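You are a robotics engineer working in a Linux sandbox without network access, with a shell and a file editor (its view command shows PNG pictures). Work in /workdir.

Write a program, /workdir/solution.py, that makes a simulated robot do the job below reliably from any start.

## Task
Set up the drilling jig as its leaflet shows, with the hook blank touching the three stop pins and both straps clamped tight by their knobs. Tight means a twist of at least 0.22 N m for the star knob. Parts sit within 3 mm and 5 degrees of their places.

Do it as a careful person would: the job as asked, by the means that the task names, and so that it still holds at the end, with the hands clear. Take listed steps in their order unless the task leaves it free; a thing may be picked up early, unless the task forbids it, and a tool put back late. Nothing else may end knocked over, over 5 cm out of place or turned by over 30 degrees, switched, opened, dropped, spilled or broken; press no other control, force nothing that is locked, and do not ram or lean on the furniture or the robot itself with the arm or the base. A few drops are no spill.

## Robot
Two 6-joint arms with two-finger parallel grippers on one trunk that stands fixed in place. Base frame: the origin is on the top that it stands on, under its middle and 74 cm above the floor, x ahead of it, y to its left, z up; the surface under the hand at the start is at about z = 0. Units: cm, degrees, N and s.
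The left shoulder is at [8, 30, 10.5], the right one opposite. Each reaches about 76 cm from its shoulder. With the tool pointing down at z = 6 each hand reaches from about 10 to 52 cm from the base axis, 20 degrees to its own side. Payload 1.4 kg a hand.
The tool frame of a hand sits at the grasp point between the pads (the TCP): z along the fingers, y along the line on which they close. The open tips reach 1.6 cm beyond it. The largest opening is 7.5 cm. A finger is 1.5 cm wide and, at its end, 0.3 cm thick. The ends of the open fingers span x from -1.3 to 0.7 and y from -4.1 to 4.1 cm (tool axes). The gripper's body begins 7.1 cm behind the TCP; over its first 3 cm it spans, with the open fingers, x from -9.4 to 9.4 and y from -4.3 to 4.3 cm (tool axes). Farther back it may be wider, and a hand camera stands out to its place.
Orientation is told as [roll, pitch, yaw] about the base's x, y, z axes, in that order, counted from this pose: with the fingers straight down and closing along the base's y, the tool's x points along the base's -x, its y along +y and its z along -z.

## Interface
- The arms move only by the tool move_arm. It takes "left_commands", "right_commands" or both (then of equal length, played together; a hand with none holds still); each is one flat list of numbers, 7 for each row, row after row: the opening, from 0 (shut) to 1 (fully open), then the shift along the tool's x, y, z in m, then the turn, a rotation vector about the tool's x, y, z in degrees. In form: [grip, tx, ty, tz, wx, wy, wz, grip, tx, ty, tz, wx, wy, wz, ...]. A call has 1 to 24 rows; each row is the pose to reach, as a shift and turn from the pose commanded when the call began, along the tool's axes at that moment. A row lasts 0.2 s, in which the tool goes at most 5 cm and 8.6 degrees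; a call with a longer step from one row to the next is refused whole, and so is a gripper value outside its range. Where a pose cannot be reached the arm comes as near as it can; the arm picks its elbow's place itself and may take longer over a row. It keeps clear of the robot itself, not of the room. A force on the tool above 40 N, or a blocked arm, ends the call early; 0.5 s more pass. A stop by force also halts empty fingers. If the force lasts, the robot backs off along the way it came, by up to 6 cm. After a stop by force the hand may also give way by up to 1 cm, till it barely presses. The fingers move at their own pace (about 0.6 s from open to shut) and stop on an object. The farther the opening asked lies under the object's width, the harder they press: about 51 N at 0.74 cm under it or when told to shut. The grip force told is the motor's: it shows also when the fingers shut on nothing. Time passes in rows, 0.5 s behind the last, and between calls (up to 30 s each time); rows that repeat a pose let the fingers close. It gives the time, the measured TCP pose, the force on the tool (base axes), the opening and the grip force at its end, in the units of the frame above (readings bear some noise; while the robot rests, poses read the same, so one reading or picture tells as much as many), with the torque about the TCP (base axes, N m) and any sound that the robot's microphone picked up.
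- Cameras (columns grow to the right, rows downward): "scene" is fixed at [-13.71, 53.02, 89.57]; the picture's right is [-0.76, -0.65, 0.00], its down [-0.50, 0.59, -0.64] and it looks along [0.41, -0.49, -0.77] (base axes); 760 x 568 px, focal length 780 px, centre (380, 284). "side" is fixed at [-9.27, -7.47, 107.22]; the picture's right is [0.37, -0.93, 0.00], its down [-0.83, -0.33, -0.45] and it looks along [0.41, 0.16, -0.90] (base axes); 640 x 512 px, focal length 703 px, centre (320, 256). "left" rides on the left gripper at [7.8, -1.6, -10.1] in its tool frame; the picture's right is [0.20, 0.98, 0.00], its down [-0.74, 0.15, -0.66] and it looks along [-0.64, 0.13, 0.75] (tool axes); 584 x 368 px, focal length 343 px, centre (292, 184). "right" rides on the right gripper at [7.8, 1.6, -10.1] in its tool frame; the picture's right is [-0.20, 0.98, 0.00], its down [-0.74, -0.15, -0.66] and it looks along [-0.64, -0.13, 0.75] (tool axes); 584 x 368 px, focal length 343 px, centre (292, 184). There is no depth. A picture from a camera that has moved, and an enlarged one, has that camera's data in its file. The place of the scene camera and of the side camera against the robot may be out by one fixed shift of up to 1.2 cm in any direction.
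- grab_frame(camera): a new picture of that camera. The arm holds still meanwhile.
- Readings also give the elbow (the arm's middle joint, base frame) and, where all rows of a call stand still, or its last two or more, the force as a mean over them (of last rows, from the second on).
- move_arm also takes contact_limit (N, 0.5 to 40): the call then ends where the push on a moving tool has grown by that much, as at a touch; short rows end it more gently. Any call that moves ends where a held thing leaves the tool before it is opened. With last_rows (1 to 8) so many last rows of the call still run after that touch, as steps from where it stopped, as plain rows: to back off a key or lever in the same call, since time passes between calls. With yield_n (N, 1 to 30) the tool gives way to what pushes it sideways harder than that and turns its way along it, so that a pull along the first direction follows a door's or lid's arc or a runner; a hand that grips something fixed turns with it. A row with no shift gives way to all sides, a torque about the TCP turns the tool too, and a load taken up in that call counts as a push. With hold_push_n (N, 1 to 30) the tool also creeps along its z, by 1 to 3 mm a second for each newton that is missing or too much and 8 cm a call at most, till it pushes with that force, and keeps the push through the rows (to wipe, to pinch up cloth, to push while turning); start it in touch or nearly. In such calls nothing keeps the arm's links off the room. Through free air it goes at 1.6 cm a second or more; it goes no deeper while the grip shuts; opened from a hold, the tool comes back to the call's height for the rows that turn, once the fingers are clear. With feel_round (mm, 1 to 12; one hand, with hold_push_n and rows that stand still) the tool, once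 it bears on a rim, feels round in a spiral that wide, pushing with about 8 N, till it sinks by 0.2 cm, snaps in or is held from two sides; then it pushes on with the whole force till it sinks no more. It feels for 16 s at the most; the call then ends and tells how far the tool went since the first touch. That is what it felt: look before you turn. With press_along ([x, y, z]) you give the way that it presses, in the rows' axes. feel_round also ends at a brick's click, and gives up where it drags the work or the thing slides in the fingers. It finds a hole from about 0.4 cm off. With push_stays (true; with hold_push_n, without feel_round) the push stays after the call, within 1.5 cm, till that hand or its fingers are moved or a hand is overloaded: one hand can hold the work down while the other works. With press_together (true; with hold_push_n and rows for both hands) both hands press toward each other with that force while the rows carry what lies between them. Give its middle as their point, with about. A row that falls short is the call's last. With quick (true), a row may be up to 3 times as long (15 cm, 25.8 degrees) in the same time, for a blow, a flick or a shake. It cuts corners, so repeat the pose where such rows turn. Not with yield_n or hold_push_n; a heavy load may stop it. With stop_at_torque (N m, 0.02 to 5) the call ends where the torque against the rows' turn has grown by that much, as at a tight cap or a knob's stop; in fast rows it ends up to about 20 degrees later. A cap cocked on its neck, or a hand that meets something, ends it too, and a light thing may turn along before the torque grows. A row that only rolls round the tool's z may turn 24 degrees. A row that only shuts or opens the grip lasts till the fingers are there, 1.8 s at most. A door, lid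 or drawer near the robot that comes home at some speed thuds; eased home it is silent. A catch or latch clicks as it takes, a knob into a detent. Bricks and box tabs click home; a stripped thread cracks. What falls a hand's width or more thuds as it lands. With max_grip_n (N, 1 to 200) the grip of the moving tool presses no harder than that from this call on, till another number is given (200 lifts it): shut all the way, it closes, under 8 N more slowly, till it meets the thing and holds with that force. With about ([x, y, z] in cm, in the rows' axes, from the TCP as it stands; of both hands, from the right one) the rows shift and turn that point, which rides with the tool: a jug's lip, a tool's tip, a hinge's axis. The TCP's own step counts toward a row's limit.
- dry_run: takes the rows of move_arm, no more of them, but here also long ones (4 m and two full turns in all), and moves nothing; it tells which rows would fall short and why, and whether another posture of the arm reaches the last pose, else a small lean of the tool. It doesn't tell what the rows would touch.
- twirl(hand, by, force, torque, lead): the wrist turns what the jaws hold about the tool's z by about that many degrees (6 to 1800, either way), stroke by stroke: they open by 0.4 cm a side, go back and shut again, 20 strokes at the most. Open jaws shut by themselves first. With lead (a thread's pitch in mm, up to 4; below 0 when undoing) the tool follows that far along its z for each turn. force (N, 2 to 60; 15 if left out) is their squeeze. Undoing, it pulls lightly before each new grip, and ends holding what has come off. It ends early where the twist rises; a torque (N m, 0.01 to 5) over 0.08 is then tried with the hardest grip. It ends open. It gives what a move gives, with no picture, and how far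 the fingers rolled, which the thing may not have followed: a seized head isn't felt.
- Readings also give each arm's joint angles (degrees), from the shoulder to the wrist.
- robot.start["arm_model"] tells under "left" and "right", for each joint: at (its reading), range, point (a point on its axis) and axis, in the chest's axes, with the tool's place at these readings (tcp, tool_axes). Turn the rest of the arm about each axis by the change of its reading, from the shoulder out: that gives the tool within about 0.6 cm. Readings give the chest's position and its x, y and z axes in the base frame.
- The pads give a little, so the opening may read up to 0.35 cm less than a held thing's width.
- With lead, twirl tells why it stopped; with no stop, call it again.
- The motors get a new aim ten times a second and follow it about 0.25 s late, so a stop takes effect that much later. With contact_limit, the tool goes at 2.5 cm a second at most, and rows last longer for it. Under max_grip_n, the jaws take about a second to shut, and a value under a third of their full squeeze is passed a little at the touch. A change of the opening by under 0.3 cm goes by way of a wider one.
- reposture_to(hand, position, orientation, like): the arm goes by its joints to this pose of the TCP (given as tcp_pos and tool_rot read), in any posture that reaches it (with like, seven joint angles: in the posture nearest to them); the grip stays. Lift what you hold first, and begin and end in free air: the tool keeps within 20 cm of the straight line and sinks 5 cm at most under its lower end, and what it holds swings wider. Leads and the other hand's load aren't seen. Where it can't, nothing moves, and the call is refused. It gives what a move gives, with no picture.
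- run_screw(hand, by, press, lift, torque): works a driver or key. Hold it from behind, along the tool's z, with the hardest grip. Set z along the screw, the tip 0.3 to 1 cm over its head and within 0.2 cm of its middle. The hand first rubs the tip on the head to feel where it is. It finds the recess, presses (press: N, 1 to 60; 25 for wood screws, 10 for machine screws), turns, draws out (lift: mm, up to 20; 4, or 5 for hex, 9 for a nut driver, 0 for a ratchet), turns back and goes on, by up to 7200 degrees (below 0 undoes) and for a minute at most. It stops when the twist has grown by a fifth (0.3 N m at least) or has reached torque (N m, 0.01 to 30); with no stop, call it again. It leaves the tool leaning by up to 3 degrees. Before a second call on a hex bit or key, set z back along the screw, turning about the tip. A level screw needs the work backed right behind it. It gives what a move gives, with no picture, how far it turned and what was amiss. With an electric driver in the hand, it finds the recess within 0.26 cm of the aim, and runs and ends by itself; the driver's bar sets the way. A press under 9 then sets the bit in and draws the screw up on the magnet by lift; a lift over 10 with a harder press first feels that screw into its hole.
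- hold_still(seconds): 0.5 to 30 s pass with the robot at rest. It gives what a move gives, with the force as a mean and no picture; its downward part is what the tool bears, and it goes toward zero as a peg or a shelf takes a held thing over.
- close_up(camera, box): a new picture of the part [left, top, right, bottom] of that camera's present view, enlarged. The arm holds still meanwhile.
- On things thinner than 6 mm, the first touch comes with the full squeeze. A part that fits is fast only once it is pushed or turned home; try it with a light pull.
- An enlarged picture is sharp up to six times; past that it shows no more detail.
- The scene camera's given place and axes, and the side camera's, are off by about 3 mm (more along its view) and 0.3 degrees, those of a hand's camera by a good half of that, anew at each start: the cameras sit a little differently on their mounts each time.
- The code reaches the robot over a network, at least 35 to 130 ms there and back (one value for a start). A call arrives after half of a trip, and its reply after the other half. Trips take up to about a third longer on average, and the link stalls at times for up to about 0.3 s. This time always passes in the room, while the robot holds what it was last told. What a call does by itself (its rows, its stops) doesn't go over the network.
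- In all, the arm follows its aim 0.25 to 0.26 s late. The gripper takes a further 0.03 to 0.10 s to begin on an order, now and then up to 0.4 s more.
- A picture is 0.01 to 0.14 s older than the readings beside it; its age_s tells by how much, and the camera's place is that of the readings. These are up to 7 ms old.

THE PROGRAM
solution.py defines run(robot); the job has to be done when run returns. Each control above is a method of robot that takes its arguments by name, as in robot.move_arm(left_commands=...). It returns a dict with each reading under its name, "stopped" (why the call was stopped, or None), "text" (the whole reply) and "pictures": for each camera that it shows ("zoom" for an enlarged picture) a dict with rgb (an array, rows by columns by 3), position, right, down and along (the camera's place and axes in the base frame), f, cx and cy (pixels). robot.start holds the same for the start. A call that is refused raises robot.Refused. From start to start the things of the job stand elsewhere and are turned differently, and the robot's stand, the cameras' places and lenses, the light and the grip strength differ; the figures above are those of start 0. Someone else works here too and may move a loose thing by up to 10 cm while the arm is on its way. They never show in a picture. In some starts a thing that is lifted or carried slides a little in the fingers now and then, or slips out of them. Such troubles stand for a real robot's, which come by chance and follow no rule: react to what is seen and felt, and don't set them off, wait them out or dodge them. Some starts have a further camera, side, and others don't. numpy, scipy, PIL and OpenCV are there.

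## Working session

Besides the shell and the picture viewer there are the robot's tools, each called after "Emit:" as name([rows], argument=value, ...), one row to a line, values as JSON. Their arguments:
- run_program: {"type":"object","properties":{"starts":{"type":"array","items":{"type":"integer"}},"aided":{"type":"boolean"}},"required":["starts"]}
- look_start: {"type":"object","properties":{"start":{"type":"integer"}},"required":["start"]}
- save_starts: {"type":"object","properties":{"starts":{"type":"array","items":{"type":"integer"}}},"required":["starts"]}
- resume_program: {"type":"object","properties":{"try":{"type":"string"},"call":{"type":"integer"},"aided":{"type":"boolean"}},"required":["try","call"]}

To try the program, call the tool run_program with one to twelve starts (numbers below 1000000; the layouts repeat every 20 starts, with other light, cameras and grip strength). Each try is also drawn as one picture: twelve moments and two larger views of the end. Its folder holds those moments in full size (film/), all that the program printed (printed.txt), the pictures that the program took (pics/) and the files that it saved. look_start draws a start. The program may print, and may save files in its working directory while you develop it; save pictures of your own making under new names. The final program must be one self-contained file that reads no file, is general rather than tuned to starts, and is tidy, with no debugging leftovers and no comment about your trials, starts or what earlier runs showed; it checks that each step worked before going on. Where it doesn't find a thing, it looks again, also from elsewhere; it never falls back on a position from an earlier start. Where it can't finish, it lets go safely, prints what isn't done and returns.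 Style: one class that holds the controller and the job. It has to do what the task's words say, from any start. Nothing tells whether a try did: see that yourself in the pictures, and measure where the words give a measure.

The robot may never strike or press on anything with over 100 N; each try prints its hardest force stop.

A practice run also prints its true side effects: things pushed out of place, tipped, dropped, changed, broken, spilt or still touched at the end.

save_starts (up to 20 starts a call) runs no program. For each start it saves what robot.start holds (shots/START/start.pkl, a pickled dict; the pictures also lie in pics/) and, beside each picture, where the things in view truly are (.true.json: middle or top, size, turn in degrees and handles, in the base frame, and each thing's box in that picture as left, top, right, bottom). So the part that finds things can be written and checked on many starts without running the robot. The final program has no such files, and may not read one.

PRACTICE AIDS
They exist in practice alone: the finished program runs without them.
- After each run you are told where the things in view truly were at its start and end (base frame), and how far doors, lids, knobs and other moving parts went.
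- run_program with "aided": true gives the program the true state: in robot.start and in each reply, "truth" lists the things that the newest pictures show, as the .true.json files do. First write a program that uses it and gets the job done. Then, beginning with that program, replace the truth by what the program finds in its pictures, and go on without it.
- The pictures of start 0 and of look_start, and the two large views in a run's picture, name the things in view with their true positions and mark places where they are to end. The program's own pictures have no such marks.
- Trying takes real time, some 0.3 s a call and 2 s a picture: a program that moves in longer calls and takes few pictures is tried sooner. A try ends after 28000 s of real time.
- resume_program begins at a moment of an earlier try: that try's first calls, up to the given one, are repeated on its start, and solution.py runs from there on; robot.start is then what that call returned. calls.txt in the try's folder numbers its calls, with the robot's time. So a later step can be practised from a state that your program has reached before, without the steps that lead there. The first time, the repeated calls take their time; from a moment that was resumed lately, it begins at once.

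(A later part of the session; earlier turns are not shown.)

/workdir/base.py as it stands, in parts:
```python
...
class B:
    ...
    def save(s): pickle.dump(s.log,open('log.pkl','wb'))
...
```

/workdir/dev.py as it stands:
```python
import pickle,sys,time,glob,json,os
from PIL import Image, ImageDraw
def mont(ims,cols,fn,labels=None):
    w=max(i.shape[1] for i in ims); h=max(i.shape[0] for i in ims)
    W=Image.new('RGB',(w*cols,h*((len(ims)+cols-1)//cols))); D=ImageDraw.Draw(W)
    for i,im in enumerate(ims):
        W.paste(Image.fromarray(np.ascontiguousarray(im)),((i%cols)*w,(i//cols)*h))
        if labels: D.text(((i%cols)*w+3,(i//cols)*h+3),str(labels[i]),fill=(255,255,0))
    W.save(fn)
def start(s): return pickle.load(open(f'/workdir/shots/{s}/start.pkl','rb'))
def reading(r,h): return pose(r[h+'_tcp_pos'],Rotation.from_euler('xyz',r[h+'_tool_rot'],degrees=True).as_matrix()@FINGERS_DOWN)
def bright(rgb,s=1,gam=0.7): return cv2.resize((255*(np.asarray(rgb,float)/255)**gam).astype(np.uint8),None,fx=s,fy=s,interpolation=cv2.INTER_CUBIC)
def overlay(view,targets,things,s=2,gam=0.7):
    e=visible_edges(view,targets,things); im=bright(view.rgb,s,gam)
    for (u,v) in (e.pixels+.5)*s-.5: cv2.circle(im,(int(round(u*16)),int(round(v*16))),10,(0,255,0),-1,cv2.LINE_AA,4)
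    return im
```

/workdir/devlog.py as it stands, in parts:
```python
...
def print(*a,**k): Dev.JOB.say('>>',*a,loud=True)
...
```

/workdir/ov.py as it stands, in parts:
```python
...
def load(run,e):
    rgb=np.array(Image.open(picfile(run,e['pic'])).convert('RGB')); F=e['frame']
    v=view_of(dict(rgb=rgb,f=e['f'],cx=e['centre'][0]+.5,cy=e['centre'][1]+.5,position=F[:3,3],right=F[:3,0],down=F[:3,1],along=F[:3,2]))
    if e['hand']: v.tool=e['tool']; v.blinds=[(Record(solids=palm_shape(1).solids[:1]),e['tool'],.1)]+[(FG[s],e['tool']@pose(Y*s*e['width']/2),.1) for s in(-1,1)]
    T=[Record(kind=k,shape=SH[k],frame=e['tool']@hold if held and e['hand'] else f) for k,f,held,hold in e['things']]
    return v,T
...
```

```bash
cd /workdir; cat src/g_steps.py devlog.py; cat sub.py; ls runs | tail -12; ls runs/010_start1
```

```text
    # ------------------------------------------------------------ the blank

    def slide_home(self, arm):
        """Sets the held blank down clear of the pins, slides it against all three and lets go while it bears on them."""
        toward, end = self.plate.frame[:3, :3] @ (-1, 1, 0), arm.leg.end
        self.set_on(arm, nudged(end, np.r_[self.plate.frame[:3, :3] @ (0.45, -0.6, 0), 0, 0, 0]))
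        self.shift(arm, nudged(end, np.r_[0.4 * toward, 0, 0, 0]) @ inverse(arm.held.hold), pace=0.15, free=False)
        self.let_go(arm, relax=False)

    def blank_gaps(self, blank, pins):
        """Looks along the blank and the pins. Returns its gaps to the two front pins and to the side pin."""
        arm = min(self.arms, key=lambda arm: 25 * arm.parked + np.linalg.norm(blank.frame[:3, 3] - ARM_FOOT[arm.hand]))
        side = np.sign(carry(inverse(self.plate.frame), ARM_FOOT[arm.hand])[1])
        sight = self.on_plate(-7.0, 7.5 * side, 9.6) @ tool_pose(-90 * side)
        self.approach(arm, sight, FULL_OPENING)
        self.relevel(blank, PLATE_TOP)
        self.look(arm, [(blank, spread((0.25, 0.3, 0.01), (0.05, 0.05, 1.5)))]
                  + [(pin, spread(0.03, (1.5, 1.5, 0.1))) for pin in pins])
        if blank.support < 0.4:
            raise Trouble("the blank is not to be seen at the pins")
        holes = carry(inverse(self.unspun(blank)), [self.on_plate(x, y)[:3, 3] for x, y in PIN_HOLES])
        return np.r_[-holes[:2, 0] - 2.75, holes[2, 1] - 9.0] - 0.5

    @staticmethod
    def relevel(part, height):
        part.frame = flat_pose(*part.frame[:2, 3], height, yaw_of(part.frame))

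    def unspun(self, blank):
        """The blank's frame, counted from the end that lies toward the side pin."""
        return blank.frame @ flat_pose(0, 0, 0, 180 * (blank.frame[:3, 1] @ self.plate.frame[:3, 1] < 0))

    def push(self, blank, point, way, bias):
        """Pushes the blank with shut fingers at a point of its side, along way, till the pins hold it up."""
        face = pose(point, turn(Z * np.degrees(np.arctan2(-way[0], way[1]))))
        end = self.on_plate(BLANK_X, 0) @ face
        reached = max(0, -carry(inverse(end), (self.unspun(blank) @ face)[:3, 3])[1])
        start, obstacles, options = end @ pose(-Y * (reached + 1.05)), self.obstacles(), []
        for grasp in self.grasps("push"):
            for arm in self.arms:
                if not options or grasp.cost < min(option.cost for option in options):
                    stance = self.stance(arm, "push", start, grasp, GRIPS["push"].rise, obstacles)
                    options += [Record(cost=grasp.cost + stance.cost + 2 * arm.parked, arm=arm, tool=stance.tool)] if stance else []
        if not options:
            raise Trouble("no hand can push the blank")
        best = min(options, key=lambda option: option.cost)
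        arm = best.arm
        self.approach(arm, lifted(start @ best.tool, 2.6), 0)
        self.look(arm)
        self.shift(arm, lifted(start @ best.tool, 2.0), start @ best.tool, pace=0.7)
        self.settle(arm, start @ best.tool, 0.4, 0.2)
        self.shift(arm, end @ pose((bias, 0.1, 0)) @ best.tool, pace=0.25, free=False)
        self.shift(arm, start @ best.tool, lifted(start @ best.tool, 3.2), pace=0.8)

    def seat(self, blank, pins):
        """Makes sure that the blank touches the three pins, and pushes it there where it doesn't."""
        for pushes in range(4):
            gaps = self.blank_gaps(blank, pins)
            if gaps[:2].max() < 0.05 and gaps[2] < 0.1:
                return
            if pushes < 3:
                if gaps[2] >= 0.1:
                    self.push(blank, (0, -9, 0), Y, 0)
                self.push(blank, (2.75, 0, 0), -X, 0.3)
        if gaps.max() > 0.15:
            raise Trouble("the blank does not touch all three pins")

    # ------------------------------------------------------------ the knobs

    def stroke(self, arm, seat, first, last, sink, pace, **options):
        """Takes the hand round a stud from one spin to another, sinking on the way."""
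        spins = np.linspace(first, last, int(abs(first - last) / 10) + 2)[1:]
        knots = [self.posture_near(arm, lifted(self.stroke_tool(seat, spin), -sink)) for spin in spins]
        return self.follow(arm, [knots], pace=pace, quick=True, **options)

    def turn_knob(self, arm, knob, seat, first, last, sink, pace, **options):
        """Shuts the fingers on the knob and turns it by one stroke. Returns why that was stopped, or None."""
        yaw = yaw_of(self.tool(arm))
        stopped = self.stroke(arm, seat, first, last, sink, pace, opening=0, wait=1, free=False, **options)
        knob.frame = pose(knob.frame[:3, 3], turn(Z * (yaw_of(self.tool(arm)) - yaw)) @ knob.frame[:3, :3])
        if abs(arm.width - 3.65) > 0.45:
            raise Trouble("the knob is not between the fingers")
        return stopped

    def spin_of(self, arm, seat, stance):
        middle = (stance.spin + stance.last) / 2
        return middle + wrapped(yaw_of(inverse(self.stroke_tool(seat, middle)) @ self.tool(arm)) * -1)

    def tighten(self, arm, knob, seat, stance):
        """Turns the knob on in small steps with the hardest grip. Returns whether it took the whole twist."""
        first = stance.spin
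        for last in np.arange(first - 6, max(stance.last, first - 90), -6):
            self.turn_knob(arm, knob, seat, first, last, 0.1, 1.5, max_grip_n=200)
            first = last
            if arm.torque[2] > KNOB_TWIST:
                return True
        return False

    def screw(self, knob, seat):
        """Turns the knob down its stud and tightens it. Returns whether it clamps the strap."""
        obstacles, riding = self.obstacles(knob), spread((0.05, 0.05, 0.25), (1, 1, 8))
        stances = [(arm, stance) for arm in self.arms for stance in [self.stroke_stance(arm, seat, obstacles)] if stance]
        if not stances:
            raise Trouble("no hand can turn the knob")
        arm, stance = min(stances, key=lambda pair: pair[1].cost + 3 * pair[0].parked)
        begin, down = self.stroke_tool(seat, stance.spin), False
        self.approach(arm, lifted(begin, 3.3), STROKE_OPENING)
        self.inspect(arm, knob, riding)
        self.shift(arm, lifted(begin, 2.5), begin, pace=1.0)
        for count in range(24):
            height = knob.frame[2, 3]
            if count == 6 and height > seat[2, 3] - 0.15:
                break
            down = down or height < KNOB_SEAT + 0.06
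            tight = down and self.tighten(arm, knob, seat, stance)
            stopped = not down and self.turn_knob(arm, knob, seat, stance.spin, stance.last, 0.1, 6.3,
                                                  stop_at_torque=0.3, max_grip_n=25)
            self.relax(arm)
            if tight:
                break
            self.stroke(arm, seat, self.spin_of(arm, seat, stance), stance.spin, 0, 11, opening=STROKE_OPENING, wait=1)
            if stopped or count % 3 == 2:
                self.inspect(arm, knob, riding)
            down = bool(stopped) and knob.frame[2, 3] < KNOB_SEAT + 0.3
        self.shift(arm, lifted(self.tool(arm), 3.3), opening=STROKE_OPENING, wait=2, pace=1.0)
        self.inspect(arm, knob, riding)
        return tight and knob.frame[2, 3] < KNOB_SEAT + 0.3

    def start_thread(self, arm):
        """Turns the knob, which the hand has set on its stud, into the first of the thread."""
        leg, knob = arm.leg, arm.held
        seat, knob.frame = leg.end @ flat_pose(0, 0, 0, -leg.put.spin), self.held_frame(arm)
        self.turn_knob(arm, knob, seat, leg.put.spin, leg.put.last, 0.3, 5.0, stop_at_torque=0.3, max_grip_n=25)

    def clamp(self, x, y):
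        seat = self.on_plate(x, y, STUD_TOP - GRIPS["knob"].depth)
        for _ in range(3):
            knob = self.install("knob", seat)
            if self.attempt(self.screw, knob, seat):
                return knob, seat
            knob.placed = False
        raise Trouble("a knob does not come tight")

    # ------------------------------------------------------------ the leaflet's steps

    def attempt(self, action, *arguments):
        """Runs an action. After a trouble it says so, backs the hands off and returns None."""
        try:
            return action(*arguments)
        except Trouble as trouble:
            print(f"Trouble: {trouble}.")
            for arm in self.arms:
                if not arm.parked and self.tool(arm)[2, 3] < 12:
                    self.attempt_quietly(self.back_off, arm)

    @staticmethod
    def attempt_quietly(action, *arguments):
        try:
            action(*arguments)
        except Trouble as trouble:
            print(f"Trouble: {trouble}.")

    def back_off(self, arm):
        self.relax(arm)
        opening = arm.opening if arm.held or arm.width < 0.3 or arm.opening else arm.width + 1.5
        self.shift(arm, lifted(self.tool(arm), 3.5), opening=opening, wait=2, pace=0.8)
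        if arm.held:
            self.watch(arm, fresh=True)

    @staticmethod
    def sits(part, goal):
        """Whether the part lies as the goal asks; a knob may be anywhere down its thread."""
        step = step_between(goal, part.frame)
        yaw = wrapped(yaw_of(part.frame) - yaw_of(goal), GRIPS[part.kind].period) * (GRIPS[part.kind].period > 90)
        across, height = {"blank": (1.2, 0.25), "knob": (0.3, 1.2)}.get(part.kind, (0.27, 0.25))
        return (np.linalg.norm(step[:2]) < across and -height < step[2] < 0.25
                and tilt_of(part.frame) < 4.5 and abs(yaw) < 4 * (1 + (part.kind == "blank")))

    def fit_in(self, kind, goal):
        """Puts a part of this kind at the goal, and looks how it sits there."""
        arm = self.bring(kind, goal)
        part, end = arm.held, arm.leg.end
        if kind == "blank":
            self.slide_home(arm)
            self.relevel(part, PLATE_TOP)
            return self.inspect(arm, part, spread((0.2, 0.05, 0.02), (0.1, 0.1, 2)))
        self.enter(arm, end)
        if kind == "knob":
            self.start_thread(arm)
        self.let_go(arm)
        part.frame = flat_pose(*end[:2, 3], (end[2, 3] + part.frame[2, 3]) / 2, yaw_of(part.frame))
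        self.inspect(arm, part, spread((0.08, 0.08, 0.15), 1.5))

    def install(self, kind, goal):
        """Sees to it that a part of this kind sits at the goal. Returns that part."""
        for count in range(8):
            self.search([(kind, goal)])
            holder = next((arm for arm in self.arms if arm.held), None)
            for part in self.spare(kind):
                if not holder and self.sits(part, goal):
                    part.placed = True
                    return part
            if holder and count % 2 == 0:
                self.attempt(self.set_aside, holder)
            elif count < 7:
                self.attempt(self.fit_in, kind, goal)
        raise Trouble(f"the {kind} will not go to its place")

    def steps(self):
        """Does the leaflet's steps one by one, and yields after each."""
        pins = [self.install("pin", self.on_plate(x, y, HOLE_BOTTOM)) for x, y in PIN_HOLES]
        yield
        blank = self.install("blank", self.on_plate(BLANK_X, 0))
        self.seat(blank, pins)
        yield
        lean = np.mean([pin.frame[:3, 2] * 4.4 * (1, 1, 0) for pin in pins[:2]], axis=0)
        template = self.install("template", pose(np.clip(lean, -0.12, 0.12)) @ self.on_plate(TEMPLATE_X, 0, BLANK_TOP))
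        self.seat(blank, pins)
        yield
        for kind, (x, y, _) in BUSH_HOLES.items():
            self.install(kind, flat_pose(*carry(template.frame, (x, y, 0))[:2], BLANK_TOP))
        yield
        for _, y in STUDS:
            self.install("block", self.on_plate(BLOCK_X, y))
        self.seat(blank, pins)
        yield
        for x, y in STUDS:
            self.install("strap", self.on_plate(x, y, BLOCK_TOP))
        yield
        clamps = [self.clamp(x, y) for x, y in STUDS]
        if not any(self.attempt(self.screw, *clamps[0]) for _ in range(2)):
            raise Trouble("the first knob has not stayed tight")
        yield

    def withdraw(self):
        """Puts down what a hand still holds, and takes both hands clear."""
        for arm in self.arms:
            if arm.held:
                self.attempt(self.set_aside, arm)
            if self.things:
                self.attempt(self.park, arm)

    def work(self):
        left = list(STEPS)
        try:
            self.survey()
            for _ in self.steps():
                left.pop(0)
        except (Trouble, self.robot.Refused) as trouble:
            print(f"Cannot go on: {trouble}.")
        try:
            self.withdraw()
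        except self.robot.Refused as trouble:
            print(f"The hands could not be taken clear: {trouble}.")
        print("Not done: " + "; ".join(left) + "." if left else "The jig is set up.")


def run(robot):
    JigJob(robot).work()
import pickle,time,traceback,sys
class Rob:
    def __init__(s,r): s.r=r; s.start=r.start; s.Refused=r.Refused; s.n=0; s.pic=0; s.t=0; s.truth=r.start.get('truth'); s.last=None; s.job=None
    def __getattr__(s,name):
        def call(**kw):
            rep=getattr(s.r,name)(**kw); s.n+=1; s.t=rep.get('t',s.t); s.last=rep
            if rep.get('truth'): s.truth=rep['truth']
            if name in('grab_frame','close_up'): s.pic+=1
            extra=[l for l in rep.get('text','').split('\n') if l and not l.startswith(('left_','right_','chest','t:','left joints','right joints'))]
            if name=='move_arm' and (rep.get('stopped') or extra): s.job.say('   !',{k:v for k,v in kw.items() if 'commands' not in k},extra,rep['left_grip_width'],rep['right_grip_width'],loud='torque grew' not in str(extra))
            return rep
        return call
def f2(a): return '['+' '.join('%.2f'%x for x in np.ravel(a))+']'
NAMES={'pin':'stop pin','blank':'hook blank','template':'drilling template','small bush':'small drill bush','large bush':'large drill bush','block':'heel block','strap':'clamp strap','knob':'star knob'}
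_print=print
def print(*a,**k): Dev.JOB.say('>>',*a,loud=True)
class Dev(JigJob):
    goal=None; pecks=0; JOB=None
    def __init__(s,robot):
        s.LOG=[]; s.MOVES=[]; s.TEXT=[]; s.BRIEF=[]; Dev.JOB=s; r=Rob(robot); r.job=s; super().__init__(r)
    def say(s,*a,loud=False):
        line=' '.join(str(x) for x in ('%d|%d|%.0fs'%(s.robot.n,s.robot.pic,s.robot.t),*a)); s.TEXT.append(line)
        if loud: s.BRIEF.append(line)
    def snap(s,tag,arm,view,extra=()):
        s.LOG.append(dict(tag=tag,pic=s.robot.pic,n=s.robot.n,hand=arm.hand if arm else None,frame=view.frame,f=view.f,centre=view.centre,tool=getattr(view,'tool',None),width=arm.width if arm else 0,mount=arm.mount if arm else None,
            posture=arm.posture if arm else None,truth=s.robot.truth,things=[(t.kind,t.frame.copy(),any(t is a.held for a in s.arms),getattr(t,'hold',None)) for t in s.things+list(extra)]))
    def send(s,arm,aims,opening=None,**o):
        before=(arm.aim,arm.posture); st=super().send(arm,aims,opening,**o)
        s.MOVES.append(dict(n=s.robot.n,t=s.robot.t,hand=arm.hand,before=before,aims=np.array(aims),posture=arm.posture,force=arm.force,torque=arm.torque,width=arm.width,held=arm.held and (arm.held.kind,arm.held.hold),options=o,stopped=st,traits=arm.traits,tool=s.tool(arm)))
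        if np.linalg.norm(arm.force)>22: s.say('   force',arm.force,loud=True)
        return st
    def learn_lag(s,arm,ways,runs):
        a=arm.aim; super().learn_lag(arm,ways,runs); s.MOVES[-1].update(ways=ways,runs=runs,fix=arm.aim-a)
    def follow(s,arm,legs,*a,**k):
        st=super().follow(arm,legs,*a,**k); s.MOVES[-1].update(target=legs[-1][-1]); return st
    def look(s,arm,loose=(),view=None):
        e=s.tool(arm); fr=[t.frame for t,_ in loose]; t0=time.process_time(); v=super().look(arm,loose,view); r=v.result
        s.say('   look',arm.hand[0],'sure' if v.sure else 'UNSURE','%.2f/%d c%.0f'%(r.total,r.amount.sum(),r.cost),'d',f2(step_between(e,v.tool)),*['%s %.2f/%d %s'%(t.kind,t.support,t.shown,f2(step_between(f,t.frame))) for (t,_),f in zip(loose,fr)],'%.1fs'%(time.process_time()-t0),loud=not v.sure)
        s.snap('look',arm,v); return v
    def watch(s,arm,*a,**k):
        h=arm.held.hold; super().watch(arm,*a,**k); d=step_between(h,arm.held.hold)
        s.say('   held',arm.held.kind,'%.2f'%arm.held.support,'d',f2(d),'w',arm.width,s.true_of(arm.held,s.held_frame(arm)),f2(s.held_frame(arm)[:3,3]),loud=np.abs(d[:3]).max()>0.22 or arm.held.support<0.5)
        s.LOG[-1]['things']=[(t.kind,t.frame,any(t is a.held for a in s.arms),getattr(t,'hold',None)) for t in s.things]
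    def peck(s,arm,frame):
        r=super().peck(arm,frame); s.pecks+=1
        s.say('     peck aim',f2(step_between(s.goal,frame)[:3]),'at',f2(step_between(s.goal,s.held_frame(arm))),'F',arm.force); return r
    def enter(s,arm,goal): s.goal=goal; return super().enter(arm,goal)
    def lower(s,arm,goal):
        r=super().lower(arm,goal); s.say('     lowered',arm.held.kind,f2(step_between(goal,s.held_frame(arm))),'F',arm.force); return r
    def plan(s,parts,goal):
        t0=time.process_time(); l=super().plan(parts,goal); s.say('  plan',l.part.kind,l.arm.hand,'lean',l.grasp.lean,'final' if l.final else 'VIA '+f2(l.end[:3,3]),'cost %.1f'%l.cost,f2(l.part.frame[:3,3]),'%.1fs'%(time.process_time()-t0)); s.route+=l.arm.hand[0]+str(l.grasp.lean); return l
    def approach(s,arm,goal,opening=None):
        r=super().approach(arm,goal,opening)
        if r: s.say('   raised',r)
        return r
    def install(s,kind,goal):
        s.say('==',kind); s.pecks=0; s.route=''; p=super().install(kind,goal); d=step_between(goal,p.frame)
        s.say('RESULT',kind,s.route,'pecks',s.pecks,f2(d[:3]),'tilt %.1f'%tilt_of(p.frame),'%.2f'%p.support,s.true_of(p)); s.SUM.append('%s:%s/%d'%(kind[:3],s.route,s.pecks)); return p
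    def sits(s,part,goal):
        r=super().sits(part,goal)
        if not r and np.linalg.norm(goal[:2,3]-part.frame[:2,3])<2: s.say('  does not sit',part.kind,f2(step_between(goal,part.frame)),s.true_of(part),loud=True)
        return r
    def blank_gaps(s,blank,pins):
        g=super().blank_gaps(blank,pins); s.say('  gaps',f2(g),'%.2f'%blank.support,'lean',*[f2(p.frame[:2,2]*4.4) for p in pins],s.true_of(blank)); s.SUM.append('gap'+f2(g))
        if s.ZOOM:
            arm=[a for a in s.arms if not a.parked][0]; v=Record(f=s.LOG[-1]['f'],centre=s.LOG[-1]['centre'],frame=s.LOG[-1]['frame'])
            for p in pins[:s.ZOOM]:
                c=np.clip(project(v,carry(p.frame,Z*3.1)[None])[0],(60,40),(524,328)); s.robot.close_up(camera=arm.hand,box=[int(x) for x in (*(c-(60,38)),*(c+(60,38)))])
        return g
    ZOOM=3
    def push(s,*a): s.say('  push',a[1]); s.SUM.append('push'); return super().push(*a)
    def turn_knob(s,arm,knob,seat,first,last,*a,**k):
        r=super().turn_knob(arm,knob,seat,first,last,*a,**k); s.say('    turn %.0f %.0f'%(first,last),bool(r),'w',arm.width,'F',arm.force,'T',arm.torque,'lag %.1f'%(arm.aim-arm.posture)[5],'z %.2f'%knob.frame[2,3]); return r
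    def screw(s,knob,seat):
        r=super().screw(knob,seat); s.say('SCREW',r,f2(knob.frame[:3,3]),s.true_of(knob)); s.SUM.append('screw:%s'%r); return r
    def confirm(s,view,part,widths):
        r=super().confirm(view,part,widths)
        if len(widths)>3: s.say('     confirm',part.kind,'%.2f (was %.2f)'%(r,part.support),f2(part.frame[:3,3]),'tilt %.0f'%tilt_of(part.frame),s.true_of(part)); s.snap('confirm',None,view,[part])
        return r
    def find(s,view,kind,frames):
        p=super().find(view,kind,frames); s.say('   find',view.camera,kind,p and '%.2f'%p.support); return p
    def find_board(s,view):
        r=super().find_board(view); s.say('board',view.camera,'%.2f'%r.total,f2(r.frame[:2,3]),'%.2f'%yaw_of(r.frame)); return r
    def register(s,view):
        r=super().register(view); s.say('   register',view.camera,'%.2f'%r); s.snap('room',None,view); return r
    def true_of(s,thing,frame=None):
        c=[t for t in s.robot.truth or [] if t['name']==NAMES[thing.kind]]; frame=thing.frame if frame is None else frame
        if not c: return ''
        t=min(c,key=lambda t:np.linalg.norm(np.array(t['centre'][:2])-frame[:2,3]-s.shift_true())); return 'true%s y%d t%d z%s'%(f2(t['centre'][:2]-s.shift_true()),t['yaw'],t['tilt'],t['foot_top_z'][0])
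    def shift_true(s):
        c=[t for t in s.robot.start.get('truth') or [] if 'template' in t['name']]
        return np.array(c[0]['centre'][:2])-TEMPLATE_REST-s.plate.frame[:2,3] if c else np.zeros(2)
    def dump(s):
        pickle.dump(s.LOG,open('log.pkl','wb')); pickle.dump(s.MOVES,open('moves.pkl','wb')); open('trace.txt','w').write('\n'.join(s.TEXT)+'\n')
        open('brief.txt','w').write('\n'.join(s.BRIEF+[' '.join(s.SUM)])+'\n'); _print(s.BRIEF[-1][:200] if s.BRIEF else '')
def run(robot):
    j=Dev(robot); j.SUM=[]; j.route=''
    try: j.work()
    except Exception: j.say(traceback.format_exc(),loud=True); j.say('CRASH',loud=True)
    j.dump()
def sub(p,*pairs):
    p='/workdir/'+p; s=open(p).read()
    for a,b in pairs:
        assert s.count(a)==1,(p,a,s.count(a)); s=s.replace(a,b)
    open(p,'w').write(s)
009_start0
009_start1
009_start18
009_start6
010_start0
010_start1
010_start2
010_start3
010_start4
010_start5
010_start6
010_start7
brief.txt
calls.txt
film
film.png
log.pkl
moves.pkl
pics
printed.txt
solution.py
trace.txt
```

```bash
cd /workdir; for s in 0 1 2 3 4 5 6 7; do echo "--- $s"; cut -c1-220 runs/010_start$s/brief.txt; done
```

```text
--- 0
24|16|43s    held pin 0.46 d [0.00 0.00 0.00 -0.03 0.00 0.00] w 0.89 true[27.54 -0.33] y-135 t1 z5.2 [27.50 -0.27 5.29]
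67|28|109s >> Trouble: the blank is not where it was.
122|49|202s >> Trouble: the small bush is not where it was.
640|121|1166s >> The jig is set up.
pin:l0/2 pin:l0/2 pin:l0/2 bla:l0l0/0 gap[0.01 -0.01 -0.01] tem:l0/3 gap[0.02 0.00 -0.03] sma:r0r0/1 lar:l0/5 blo:r0/1 blo:r0l0/1 gap[0.03 0.03 -0.02] str:r0/1 str:r19/5 kno:r0/2 screw:True kno:r0l0/1 screw:True screw:Tr
--- 1
18|16|34s >> Trouble: the pin is not where it was.
61|30|91s >> Trouble: no hand can take the pin to its place.
63|30|95s >> Trouble: no hand can take the pin to its place.
65|30|99s >> Trouble: no hand can take the pin to its place.
65|30|99s >> Trouble: no hand can take the pin to its place.
65|30|99s >> Trouble: no hand can take the pin to its place.
65|30|99s >> Trouble: no hand can take the pin to its place.
65|30|99s >> Trouble: no hand can take the pin to its place.
65|30|99s >> Cannot go on: the pin will not go to its place.
66|30|108s >> Not done: stop pins in their holes; blank against the pins; template over the front pins; bushes in the template; heel blocks on their pegs; straps over the studs; knobs tight.
pin:l0l0/3 pin:l0/2
--- 2
85|39|140s    held blank 0.85 d [0.02 0.01 0.31 -0.06 -0.91 -0.10] w 5.43 true[30.54 9.32] y-90 t1 z6.9 [30.54 9.18 7.01]
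141|62|214s    held large bush 0.84 d [-0.14 0.02 0.36 -0.04 1.12 -0.00] w 2.04 true[30.04 6.82] y83 t0 z6.7 [30.18 6.80 6.45]
213|75|356s >> Trouble: the block does not go in.
258|88|434s    held block 0.62 d [-0.11 -0.00 0.65 0.20 -2.25 -0.23] w 5.09 true[41.54 16.02] y90 t3 z3.7 [41.71 16.07 3.83]
578|125|992s >> Trouble: the knob is not where it was.
706|140|1253s >> The jig is set up.
pin:l0/4 pin:l0/1 pin:l0/1 bla:l0/0 gap[0.03 0.04 -0.01] tem:l0/1 gap[0.02 0.02 -0.01] sma:l0/1 lar:l0/6 blo:r7/41 blo:r0l0/2 gap[0.03 0.03 -0.00] str:r0/5 str:l25/1 kno:r0/7 screw:True kno:r0l0l0/1 screw:True screw:True
--- 3
31|19|51s >> Trouble: the pin is not where it was.
645|128|1115s >> The jig is set up.
pin:l0/1 pin:l0/3 pin:l0/2 bla:l0/0 gap[-0.02 -0.00 -0.01] tem:l0/1 gap[-0.02 -0.00 -0.02] sma:r19/5 lar:l0/5 blo:l19/1 blo:r0l0/2 gap[-0.03 -0.00 -0.02] str:l7/1 str:l13/1 kno:r0l0/1 screw:True kno:r0l0/1 screw:True scr
--- 4
39|28|65s    held pin 0.46 d [-0.00 -0.00 -0.00 -0.03 0.00 -0.00] w 0.89 true[26.42 0.35] y-135 t0 z5.1 [26.39 0.40 5.13]
197|80|303s    held block 0.31 d [0.01 -0.06 0.04 -0.83 -0.82 1.52] w 5.17 true[56.82 -26.95] y4 t1 z1.6 [57.22 -26.88 1.93]
200|81|313s    held block 0.37 d [-0.00 -0.03 0.00 -0.60 0.00 0.51] w 5.17 true[14.22 0.45] y1 t9 z0.0 [14.51 0.43 0.53]
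662|133|1154s >> The jig is set up.
pin:l0/3 pin:l0/1 pin:l0/2 bla:l0/0 gap[0.03 0.05 -0.02] push gap[-0.03 -0.05 -0.01] tem:l0/1 gap[-0.04 -0.05 -0.03] sma:r7/1 lar:r0/2 blo:r7/1 blo:r0l0/1 gap[-0.07 -0.07 -0.06] str:r0/1 str:r19/6 kno:r0/5 screw:True kno
--- 5
32|24|60s    held pin 0.81 d [0.16 -0.00 0.24 0.04 0.25 -0.00] w 0.89 true[25.57 34.16] y-86 t1 z3.2 [25.48 34.08 3.40]
93|41|151s    held blank 0.88 d [-0.07 -0.01 0.80 0.05 -1.92 -0.18] w 5.43 true[29.37 4.76] y-90 t2 z6.1 [29.36 4.71 6.29]
233|89|370s    held strap 0.90 d [0.14 0.01 0.31 0.19 -0.58 0.17] w 2.15 true[34.77 -2.44] y-90 t2 z8.5 [34.67 -2.40 8.88]
649|127|1129s >> The jig is set up.
pin:l0/6 pin:l0/2 pin:l0/2 bla:l0/0 gap[-0.03 -0.03 -0.02] tem:l0/1 gap[-0.02 -0.02 -0.04] sma:l0/5 lar:r0/1 blo:r0/1 blo:r0l0/2 gap[0.03 0.03 -0.02] str:r0/1 str:r-10/5 kno:r0/13 screw:True kno:r0l0/1 screw:True screw:T
--- 6
71|32|122s    ! {} ['heard: thud', 'stopped in row 19 (left hand): the held thing left the tool; the commanded pose is now the measured one'] 0.0 7.5
71|32|122s >> Trouble: the blank has slipped out of the fingers.
75|34|131s >> Trouble: the blank is not where it was.
136|57|220s    held small bush 0.79 d [-0.40 -0.00 0.54 0.05 -1.93 -0.00] w 1.57 true[45.08 -14.02] y111 t1 z2.4 [45.09 -13.88 2.18]
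186|72|297s    held block 0.63 d [-0.39 0.02 1.65 -0.29 0.08 -0.61] w 5.15 true[41.68 -20.72] y-93 t0 z1.2 [43.05 -20.78 1.18]
502|116|913s >> The jig is set up.
pin:l0/1 pin:l0/1 pin:l0/2 bla:l0l0l0/0 gap[-0.00 -0.04 -0.00] tem:l0/1 gap[-0.02 -0.03 -0.02] sma:r0/1 lar:r0/1 blo:r0/1 blo:r13/1 gap[-0.01 -0.03 -0.02] str:r0/1 str:r13/1 kno:r0/1 screw:True kno:r0l0/1 screw:True scre
--- 7
182|66|302s >> Trouble: the block is not where it was.
215|77|361s    held block 0.83 d [-0.11 -0.00 0.53 -0.13 -2.28 -0.02] w 5.06 true[14.12 4.28] y0 t3 z1.0 [14.19 4.46 1.00]
477|127|933s >> The jig is set up.
pin:l0/2 pin:l0/13 pin:l0/2 bla:l0/0 gap[0.09 0.09 -0.01] push gap[-0.05 -0.04 0.03] tem:l0/1 gap[-0.05 -0.05 0.01] sma:r13/1 lar:l0/6 blo:r7r7/1 blo:r0l0/1 gap[-0.09 -0.07 0.02] str:r0/1 str:r19/1 kno:r0/7 screw:True kn
```

```bash
cd /workdir; show(){ n=$(grep -n -m1 "$2" runs/010_start$1/trace.txt | cut -d: -f1); sed -n "$((n-$3)),$((n+$4))p" runs/010_start$1/trace.txt | cut -c1-200; echo; }; echo S0; show 0 "blank is not where" 4 9; show 0 "bush is not where" 4 8; echo S2; show 2 "knob is not where" 4 9; echo S3; show 3 "pin is not where" 4 8; echo S6; show 6 "slipped" 6 22; echo S7; show 7 "block is not where" 4 8
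```

```text
S0
64|27|102s RESULT pin l0 pecks 2 [0.00 0.01 -0.07] tilt 0.3 0.61 true[30.44 13.07] y-135 t0 z1.6
64|27|102s == blank
64|27|102s   plan blank left lean 0 final cost 1.3 [35.31 30.09 1.18] 0.1s
67|28|109s    look l sure 0.56/577 c5 d [-0.35 -0.25 -0.01 -0.54 0.20 -0.14] blank 0.02/142 [-0.08 0.01 0.00 0.00 -0.00 2.83] 0.1s
67|28|109s >> Trouble: the blank is not where it was.
71|29|117s    look l sure 0.78/337 c1 d [-0.05 -0.05 0.01 -0.04 0.03 -0.04] 0.1s
72|30|117s      confirm blank 0.91 (was 0.91) [36.18 37.30 1.18] tilt 0 true[36.14 37.27] y-87 t0 z1.2
72|30|117s    find left blank 0.91
72|30|117s   plan blank left lean 0 final cost 1.1 [36.18 37.30 1.18] 0.1s
74|31|124s    look l sure 0.91/305 c1 d [-0.06 -0.04 -0.01 0.01 0.13 -0.01] blank 0.94/144 [0.02 0.03 -0.00 0.02 0.03 0.03] 0.1s
76|32|126s    look l sure 0.86/325 c16 d [-0.09 0.14 0.03 -0.05 -0.02 0.37] blank 0.88/159 [-0.02 0.03 0.00 -0.09 0.05 -0.04] 0.1s
80|33|130s    look l sure 0.85/161 c2 d [-0.03 0.02 -0.04 -0.03 0.03 0.16] 0.1s
80|33|130s    held blank 0.91 d [-0.02 0.01 -0.00 0.04 0.04 -0.03] w 5.44 true[36.24 37.37] y-87 t0 z2.4 [36.25 37.41 2.45]
83|34|141s    look l sure 0.79/351 c2 d [0.00 0.03 -0.01 0.02 -0.14 0.10] 0.1s

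115|45|188s   gaps [0.02 0.00 -0.03] 0.89 lean [0.02 0.11] [-0.00 0.05] [-0.02 -0.02] true[30.54 3.57] y90 t0 z2.8
118|48|188s == small bush
118|48|188s   plan small bush right lean 0 final cost 0.9 [44.41 -13.87 1.21] 0.1s
122|49|202s    look r sure 0.84/646 c7 d [-0.03 -0.58 -0.12 -0.16 0.37 -0.06] small bush 0.29/49 [-0.17 -0.51 -0.01 0.04 0.02 0.01] 0.1s
122|49|202s >> Trouble: the small bush is not where it was.
126|50|207s    look r sure 0.89/795 c1 d [-0.12 -0.11 -0.06 -0.07 0.07 0.09] 0.1s
127|51|207s      confirm small bush 0.81 (was 0.88) [44.41 -13.91 1.21] tilt 0 true[44.44 -13.83] y-9 t0 z1.2
127|51|207s    find right small bush 0.81
127|51|207s   plan small bush right lean 0 final cost 1.1 [44.41 -13.91 1.21] 0.2s
129|52|214s    look r sure 0.88/672 c1 d [-0.02 0.09 0.02 0.01 -0.05 0.14] small bush 0.81/50 [-0.00 0.03 -0.00 -0.01 0.06 -0.02] 0.1s
131|53|216s    look r sure 0.87/619 c3 d [-0.01 -0.01 -0.04 -0.20 0.12 -0.08] small bush 0.77/55 [0.00 -0.01 -0.00 -0.09 0.00 0.03] 0.1s
134|54|218s    look r sure 0.88/607 c2 d [-0.05 0.11 -0.09 -0.04 0.16 0.08] 0.1s
134|54|218s    held small bush 0.75 d [0.01 0.00 0.03 0.01 -0.40 0.00] w 1.66 true[44.54 -13.73] y-8 t1 z2.4 [44.49 -13.77 2.39]

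S2
571|123|970s   plan knob left lean 0 final cost 0.8 [13.99 -4.14 0.01] 0.1s
575|123|988s    raised 6
576|124|988s    look l sure 0.72/531 c5 d [0.02 0.04 0.06 0.04 0.11 -0.11] knob 0.93/78 [-0.14 -0.00 -0.00 0.20 0.10 0.13] 0.1s
578|125|992s    look l sure 0.34/189 c4 d [-0.00 -0.02 0.05 -0.10 0.00 0.03] knob 0.14/112 [0.42 0.34 0.00 -0.01 -0.01 2.61] 0.3s
578|125|992s >> Trouble: the knob is not where it was.
582|126|999s    look l sure 0.82/392 c4 d [-0.06 -0.00 0.05 0.06 -0.06 -0.25] 0.1s
583|127|999s      confirm knob 0.85 (was 0.98) [14.07 -10.82 0.01] tilt 1 true[14.14 -10.78] y-28 t0 z0.0
583|127|999s    find left knob 0.85
583|127|999s   plan knob left lean 0 final cost 1.0 [14.07 -10.82 0.01] 0.1s
585|128|1003s    look l sure 0.61/177 c1 d [-0.02 -0.03 0.07 -0.12 -0.01 -0.08] knob 0.81/98 [0.05 0.02 -0.00 0.02 0.06 1.48] 0.1s
587|129|1005s    look l sure 0.56/152 c1 d [0.04 -0.03 -0.01 -0.07 -0.01 0.08] knob 0.82/112 [-0.04 0.04 0.01 -0.04 -0.18 0.08] 0.1s
591|130|1009s    look l sure 0.69/90 c1 d [0.03 -0.02 -0.02 -0.06 0.06 0.08] 0.1s
591|130|1009s    held knob 0.89 d [0.04 0.03 -0.01 0.14 2.74 0.10] w 3.64 true[14.24 -10.68] y-28 t0 z3.1 [14.19 -10.69 3.06]
594|131|1018s    look l sure 0.72/843 c2 d [-0.10 -0.05 -0.05 0.05 0.18 -0.11] 0.1s

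S3
25|18|43s    held pin 0.59 d [0.00 -0.01 0.00 0.12 0.00 0.00] w 0.9 true[26.67 9.52] y-165 t1 z4.1 [26.68 9.54 3.96]
26|18|46s      peck aim [0.00 0.00 1.15] at [0.04 -0.05 0.77 -0.13 -0.27 0.10] F [0.3 0.6 1.4]
28|18|48s      lowered pin [0.03 0.01 -0.11 0.15 -0.01 0.00] F [0.4 1.1 2. ]
31|19|51s    look l sure 0.72/715 c1 d [-0.04 -0.05 -0.08 -0.00 0.09 0.01] pin 0.46/32 [0.01 0.01 0.02 -0.08 0.23 0.00] 0.1s
31|19|51s >> Trouble: the pin is not where it was.
35|20|55s    look l sure 0.70/933 c1 d [-0.08 0.06 0.02 0.05 -0.04 -0.01] 0.1s
36|21|55s      confirm pin 0.44 (was 0.54) [38.58 -11.83 1.70] tilt 90 true[26.67 9.02] y-166 t0 z1.6
36|21|55s    find left pin 0.44
38|22|59s    look l sure 0.62/792 c2 d [-0.04 -0.03 -0.10 0.03 -0.06 -0.04] 0.1s
39|23|59s      confirm pin 0.65 (was 0.77) [26.74 8.92 1.55] tilt 0 true[26.67 9.02] y-166 t0 z1.6
40|24|59s      confirm pin 0.66 (was 0.77) [26.71 8.95 1.60] tilt 0 true[26.67 9.02] y-166 t0 z1.6
41|25|59s      confirm pin 0.46 (was 0.54) [25.68 9.77 2.77] tilt 1 true[26.67 9.02] y-166 t0 z1.6
41|25|59s    find left pin 0.66

S6
63|29|107s   plan blank left lean 0 final cost 0.8 [28.02 34.01 1.18] 0.0s
65|30|113s    look l sure 0.90/407 c3 d [-0.11 -0.15 0.07 -0.12 0.03 -0.07] blank 0.94/143 [-0.02 -0.03 -0.02 0.05 0.06 0.05] 0.1s
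67|31|115s    look l sure 0.85/290 c3 d [0.01 0.05 -0.00 0.03 0.02 0.13] blank 0.86/161 [0.02 -0.01 -0.01 -0.08 -0.06 -0.13] 0.1s
70|32|117s    look l sure 0.82/215 c1 d [0.03 -0.01 -0.04 0.02 -0.05 0.06] 0.1s
70|32|117s    held blank 0.80 d [-0.01 0.02 -0.01 -0.13 0.07 0.22] w 5.47 true[27.98 33.98] y-68 t0 z2.3 [27.98 33.94 2.23]
71|32|122s    ! {} ['heard: thud', 'stopped in row 19 (left hand): the held thing left the tool; the commanded pose is now the measured one'] 0.0 7.5
71|32|122s >> Trouble: the blank has slipped out of the fingers.
73|33|125s    look l sure 0.76/755 c2 d [-0.02 -0.05 -0.00 0.01 -0.06 -0.21] 0.1s
73|33|125s      confirm blank 0.95 (was 0.91) [27.73 22.79 1.17] tilt 0 true[27.68 22.78] y-77 t0 z1.2
73|33|125s    find left blank 0.95
73|33|125s   plan blank left lean 0 final cost 0.5 [27.73 22.79 1.17] 0.0s
75|34|131s    look l sure 0.61/633 c6 d [-0.02 -0.08 0.05 -0.06 0.15 -0.20] blank 0.09/151 [-0.07 -0.21 0.00 -0.05 -0.09 -5.36] 0.1s
75|34|131s >> Trouble: the blank is not where it was.
79|35|137s    look l sure 0.81/483 c1 d [-0.01 0.01 -0.01 0.08 -0.04 -0.08] 0.1s
80|36|137s      confirm blank 0.95 (was 0.89) [29.64 28.75 1.15] tilt 0 true[29.58 28.68] y-76 t0 z1.2
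80|36|137s    find left blank 0.95
80|36|137s   plan blank left lean 0 final cost 0.8 [29.64 28.75 1.15] 0.0s
82|37|144s    look l sure 0.88/540 c1 d [-0.01 -0.07 0.03 -0.07 -0.07 -0.11] blank 0.92/144 [0.02 -0.08 -0.00 0.01 0.01 0.00] 0.1s
84|38|145s    look l sure 0.83/449 c1 d [0.01 0.00 0.00 0.02 -0.07 0.04] blank 0.83/161 [0.00 0.04 -0.01 -0.11 -0.03 -0.12] 0.1s
88|39|149s    look l sure 0.83/336 c2 d [0.01 -0.04 -0.02 0.10 -0.05 -0.13] 0.1s
88|39|149s    held blank 0.84 d [0.01 0.02 -0.04 -0.11 -0.11 -0.23] w 5.45 true[29.68 28.78] y-76 t0 z2.2 [29.70 28.75 2.21]
91|40|156s    look l sure 0.82/360 c2 d [0.07 0.06 0.06 0.09 -0.00 0.15] 0.1s
91|40|156s    held blank 0.86 d [-0.00 -0.01 0.00 0.10 -0.00 0.09] w 5.45 true[24.08 -0.62] y-90 t0 z7.1 [24.03 -0.55 7.14]
93|40|160s      lowered blank [0.09 0.09 0.02 -0.08 -0.25 0.03] F [ 1.3 -2.7  2.8]
96|41|166s    look l sure 0.79/626 c2 d [0.00 0.02 -0.01 0.19 0.05 0.09] blank 0.87/149 [0.07 0.01 -0.01 -0.01 0.01 0.23] 0.1s
96|41|166s RESULT blank l0l0l0 pecks 0 [-0.04 0.04 -0.01] tilt 0.0 0.87 true[23.88 -0.62] y-90 t0 z2.8
98|42|169s    look l sure 0.80/787 c2 d [-0.06 -0.05 0.05 -0.02 0.03 -0.16] blank 0.84/185 [0.01 0.01 -0.00 -0.00 -0.00 -0.01] pin 0.74/26 [0.01 0.00 0.00 -0.29 -0.00 -0.00] pin 0.62/30 [-0.00 -0.00 0
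98|42|169s   gaps [-0.00 -0.04 -0.00] 0.84 lean [-0.01 0.05] [-0.03 -0.00] [-0.00 -0.01] true[23.88 -0.62] y-90 t0 z2.8
101|45|169s == template

S7
177|65|286s RESULT large bush l0 pecks 6 [-0.01 -0.06 0.04] tilt 0.8 0.74 true[29.02 2.48] y-125 t0 z4.7
177|65|286s == block
177|65|286s   plan block right lean 7 final cost 1.4 [18.15 -19.92 0.33] 0.3s
182|66|302s    look r sure 0.56/774 c5 d [0.08 0.18 -0.24 0.34 -0.31 0.02] block 0.36/313 [0.07 -0.10 0.36 0.66 0.45 0.15] 0.1s
182|66|302s >> Trouble: the block is not where it was.
186|67|309s    look r sure 0.74/734 c3 d [0.16 0.03 0.02 -0.02 -0.13 0.08] 0.1s
187|68|309s      confirm block 0.86 (was 0.94) [18.03 -19.55 0.63] tilt 10 true[17.92 -19.62] y24 t11 z0.0
187|68|309s    find right block 0.86
187|68|309s   plan block right lean 7 final cost 1.4 [18.03 -19.55 0.63] 0.3s
189|69|316s    look r sure 0.75/760 c2 d [0.05 -0.06 -0.03 -0.03 0.05 -0.25] block 0.86/310 [-0.02 -0.02 0.08 -0.12 -0.72 0.02] 0.1s
191|70|318s    look r sure 0.77/581 c2 d [-0.01 -0.00 0.02 -0.05 0.05 0.01] block 0.83/331 [0.00 0.03 0.02 0.16 -0.16 -0.05] 0.2s
194|71|321s    look r sure 0.68/353 c3 d [-0.03 -0.04 -0.03 -0.22 0.20 0.12] 0.1s
194|71|321s    held block 0.85 d [0.00 -0.03 -0.02 0.17 0.11 0.01] w 5.06 true[17.52 -20.02] y24 t10 z0.9 [17.58 -19.91 1.58]
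```

```bash
cd /workdir; python3 -c "
import pickle
L=pickle.load(open('runs/010_start7/log.pkl','rb'))
for t in L[-1]['truth']: print(t)
"; cat ov.py | head -40; grep -n gaps runs/010_start7/trace.txt | cut -c1-150; cat runs/010_start7/printed.txt | head
```

```text
{'name': 'stop pin', 'centre': [29.7, 13.6, 3.9], 'size': [1.0, 1.0, 4.5], 'yaw': -104.0, 'tilt': 0, 'foot_top_z': [1.6, 6.1]}
{'name': 'stop pin', 'centre': [26.5, 8.0, 3.9], 'size': [1.0, 1.0, 4.5], 'yaw': -136.0, 'tilt': 0, 'foot_top_z': [1.6, 6.1]}
{'name': 'stop pin', 'centre': [26.5, 0.0, 3.9], 'size': [1.0, 1.0, 4.5], 'yaw': -166.0, 'tilt': 0, 'foot_top_z': [1.6, 6.1]}
{'name': 'hook blank', 'centre': [29.7, 4.0, 3.7], 'size': [18.0, 5.5, 1.9], 'yaw': 90.0, 'tilt': 0, 'foot_top_z': [2.8, 4.7]}
{'name': 'drilling template', 'centre': [28.2, 4.1, 5.0], 'size': [17.0, 5.8, 0.6], 'yaw': -90.0, 'tilt': 0, 'foot_top_z': [4.7, 5.3]}
{'name': 'small drill bush', 'centre': [29.4, 6.3, 5.7], 'size': [1.8, 1.8, 1.9], 'yaw': -66.0, 'tilt': 0, 'foot_top_z': [4.7, 6.6]}
{'name': 'large drill bush', 'centre': [29.4, 1.8, 5.7], 'size': [2.3, 2.3, 1.9], 'yaw': -125.0, 'tilt': 0, 'foot_top_z': [4.7, 6.6]}
{'name': 'heel block', 'centre': [40.6, -2.8, 4.1], 'size': [5.1, 7.6, 2.5], 'yaw': -90.0, 'tilt': 0, 'foot_top_z': [2.8, 5.3]}
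{'name': 'clamp strap', 'centre': [34.9, -2.8, 5.8], 'size': [2.2, 12.0, 1.0], 'yaw': -90.0, 'tilt': 0, 'foot_top_z': [5.3, 6.4]}
{'name': 'heel block', 'centre': [40.6, 10.8, 4.1], 'size': [5.1, 7.6, 2.5], 'yaw': 90.0, 'tilt': 0, 'foot_top_z': [2.8, 5.3]}
{'name': 'clamp strap', 'centre': [34.8, 10.7, 5.8], 'size': [2.2, 12.0, 1.0], 'yaw': -90.0, 'tilt': 0, 'foot_top_z': [5.3, 6.4]}
{'name': 'star knob', 'centre': [34.9, 10.8, 7.6], 'size': [3.8, 3.8, 2.5], 'yaw': 63.0, 'tilt': 0, 'foot_top_z': [6.3, 8.8]}
{'name': 'star knob', 'centre': [34.9, -2.8, 7.6], 'size': [3.8, 3.8, 2.5], 'yaw': 8.0, 'tilt': 0, 'foot_top_z': [6.3, 8.8]}
{'name': 'jig plate', 'centre': [34.8, 4.0, 4.4], 'size': [24.0, 20.5, 6.3], 'yaw': -90.0, 'tilt': 0, 'foot_top_z': [1.2, 7.5]}
{'name': 'drilling jig project board', 'centre': [47.0, 4.0, 1.4], 'size': [86.0, 52.0, 2.7], 'yaw': -90.0, 'tilt': 0, 'foot_top_z': [0.0, 2.7]}
{'name': 'drilling jig leaflet', 'centre': [63.2, 4.0, 14.5], 'size': [42.0, 19.3, 26.5], 'yaw': -90.0, 'tilt': 0, 'foot_top_z': [1.2, 27.7]}
import glob
exec(''.join(open(f).read() for f in sorted(glob.glob('/workdir/src/*.py'))+['/workdir/dev.py']))
SH=part_shapes(); SH['board']=board_shape(); SH['plate']=plate_shape(); FG={s:finger_shape(s) for s in(-1,1)}
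def picfile(run,n): return sorted((f for f in glob.glob(f'/workdir/runs/{run}/pics/*.png') if not os.path.basename(f).startswith('000_')),key=lambda f:int(os.path.basename(f).split('_')[0]))[n-1]
def load(run,e):
    rgb=np.array(Image.open(picfile(run,e['pic'])).convert('RGB')); F=e['frame']
    v=view_of(dict(rgb=rgb,f=e['f'],cx=e['centre'][0]+.5,cy=e['centre'][1]+.5,position=F[:3,3],right=F[:3,0],down=F[:3,1],along=F[:3,2]))
    if e['hand']: v.tool=e['tool']; v.blinds=[(Record(solids=palm_shape(1).solids[:1]),e['tool'],.1)]+[(FG[s],e['tool']@pose(Y*s*e['width']/2),.1) for s in(-1,1)]
    T=[Record(kind=k,shape=SH[k],frame=e['tool']@hold if held and e['hand'] else f) for k,f,held,hold in e['things']]
    return v,T
if __name__=='__main__':
    run=sys.argv[1]; L=pickle.load(open(f'/workdir/runs/{run}/log.pkl','rb')); ims=[]; lab=[]; raw='raw' in sys.argv
    N=[int(a) for a in sys.argv[2:] if a.isdigit()]; sc=1.5 if len(N)<=4 else 1
    for n in N:
        E=[e for e in L if e['pic']==n]
        if E and not raw: v,T=load(run,E[-1]); ims.append(overlay(v,T,T,sc))
        else: ims.append(bright(np.array(Image.open(picfile(run,n)).convert('RGB')),sc))
        lab.append(n)
    mont(ims,2 if len(N)<=4 else 3,'/workdir/tmp/a.png',lab)
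87:97|37|170s   gaps [0.09 0.09 -0.01] 0.82 lean [0.06 0.02] [0.03 0.03] [-0.03 -0.01] true[29.52 4.78] y90 t0 z2.8
91:107|42|182s   gaps [-0.05 -0.04 0.03] 0.84 lean [0.01 0.01] [-0.02 0.03] [-0.01 -0.01] true[29.32 4.68] y90 t0 z2.8
105:129|51|209s   gaps [-0.05 -0.05 0.01] 0.87 lean [-0.03 0.04] [-0.06 0.05] [-0.02 0.00] true[29.32 4.68] y90 t0 z2.8
178:244|84|412s   gaps [-0.09 -0.07 0.02] 0.88 lean [-0.06 0.05] [-0.05 0.08] [-0.02 0.01] true[29.32 4.68] y90 t0 z2.8
477|127|933s >> The jig is set up.
```

```bash
cd /workdir; python3 - <<'E'
import glob,os,re
from PIL import Image
import numpy as np
ims=[]
for s,which in((7,0),(7,1),(2,0),(2,2)):
    L=[l for l in open(f'runs/010_start{s}/trace.txt') if 'gaps' in l]; l=L[which]; n=int(l.split('|')[1]); print(s,l[:60])
    F=sorted((f for f in glob.glob(f'runs/010_start{s}/pics/*.png') if not os.path.basename(f).startswith('000_')),key=lambda f:int(os.path.basename(f).split('_')[0]))
    ims.append(np.hstack([np.array(Image.open(F[n+k]).convert('RGB').resize((500,316))) for k in range(3)]))
Image.fromarray(np.vstack(ims)).save('tmp/a.png')
E
```

```text
7 97|37|170s   gaps [0.09 0.09 -0.01] 0.82 lean [0.06 0.02] [0
7 107|42|182s   gaps [-0.05 -0.04 0.03] 0.84 lean [0.01 0.01] 
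2 92|41|152s   gaps [0.03 0.04 -0.01] 0.83 lean [0.02 0.03] [0
2 267|90|449s   gaps [0.03 0.03 -0.00] 0.87 lean [0.01 0.06] [
```

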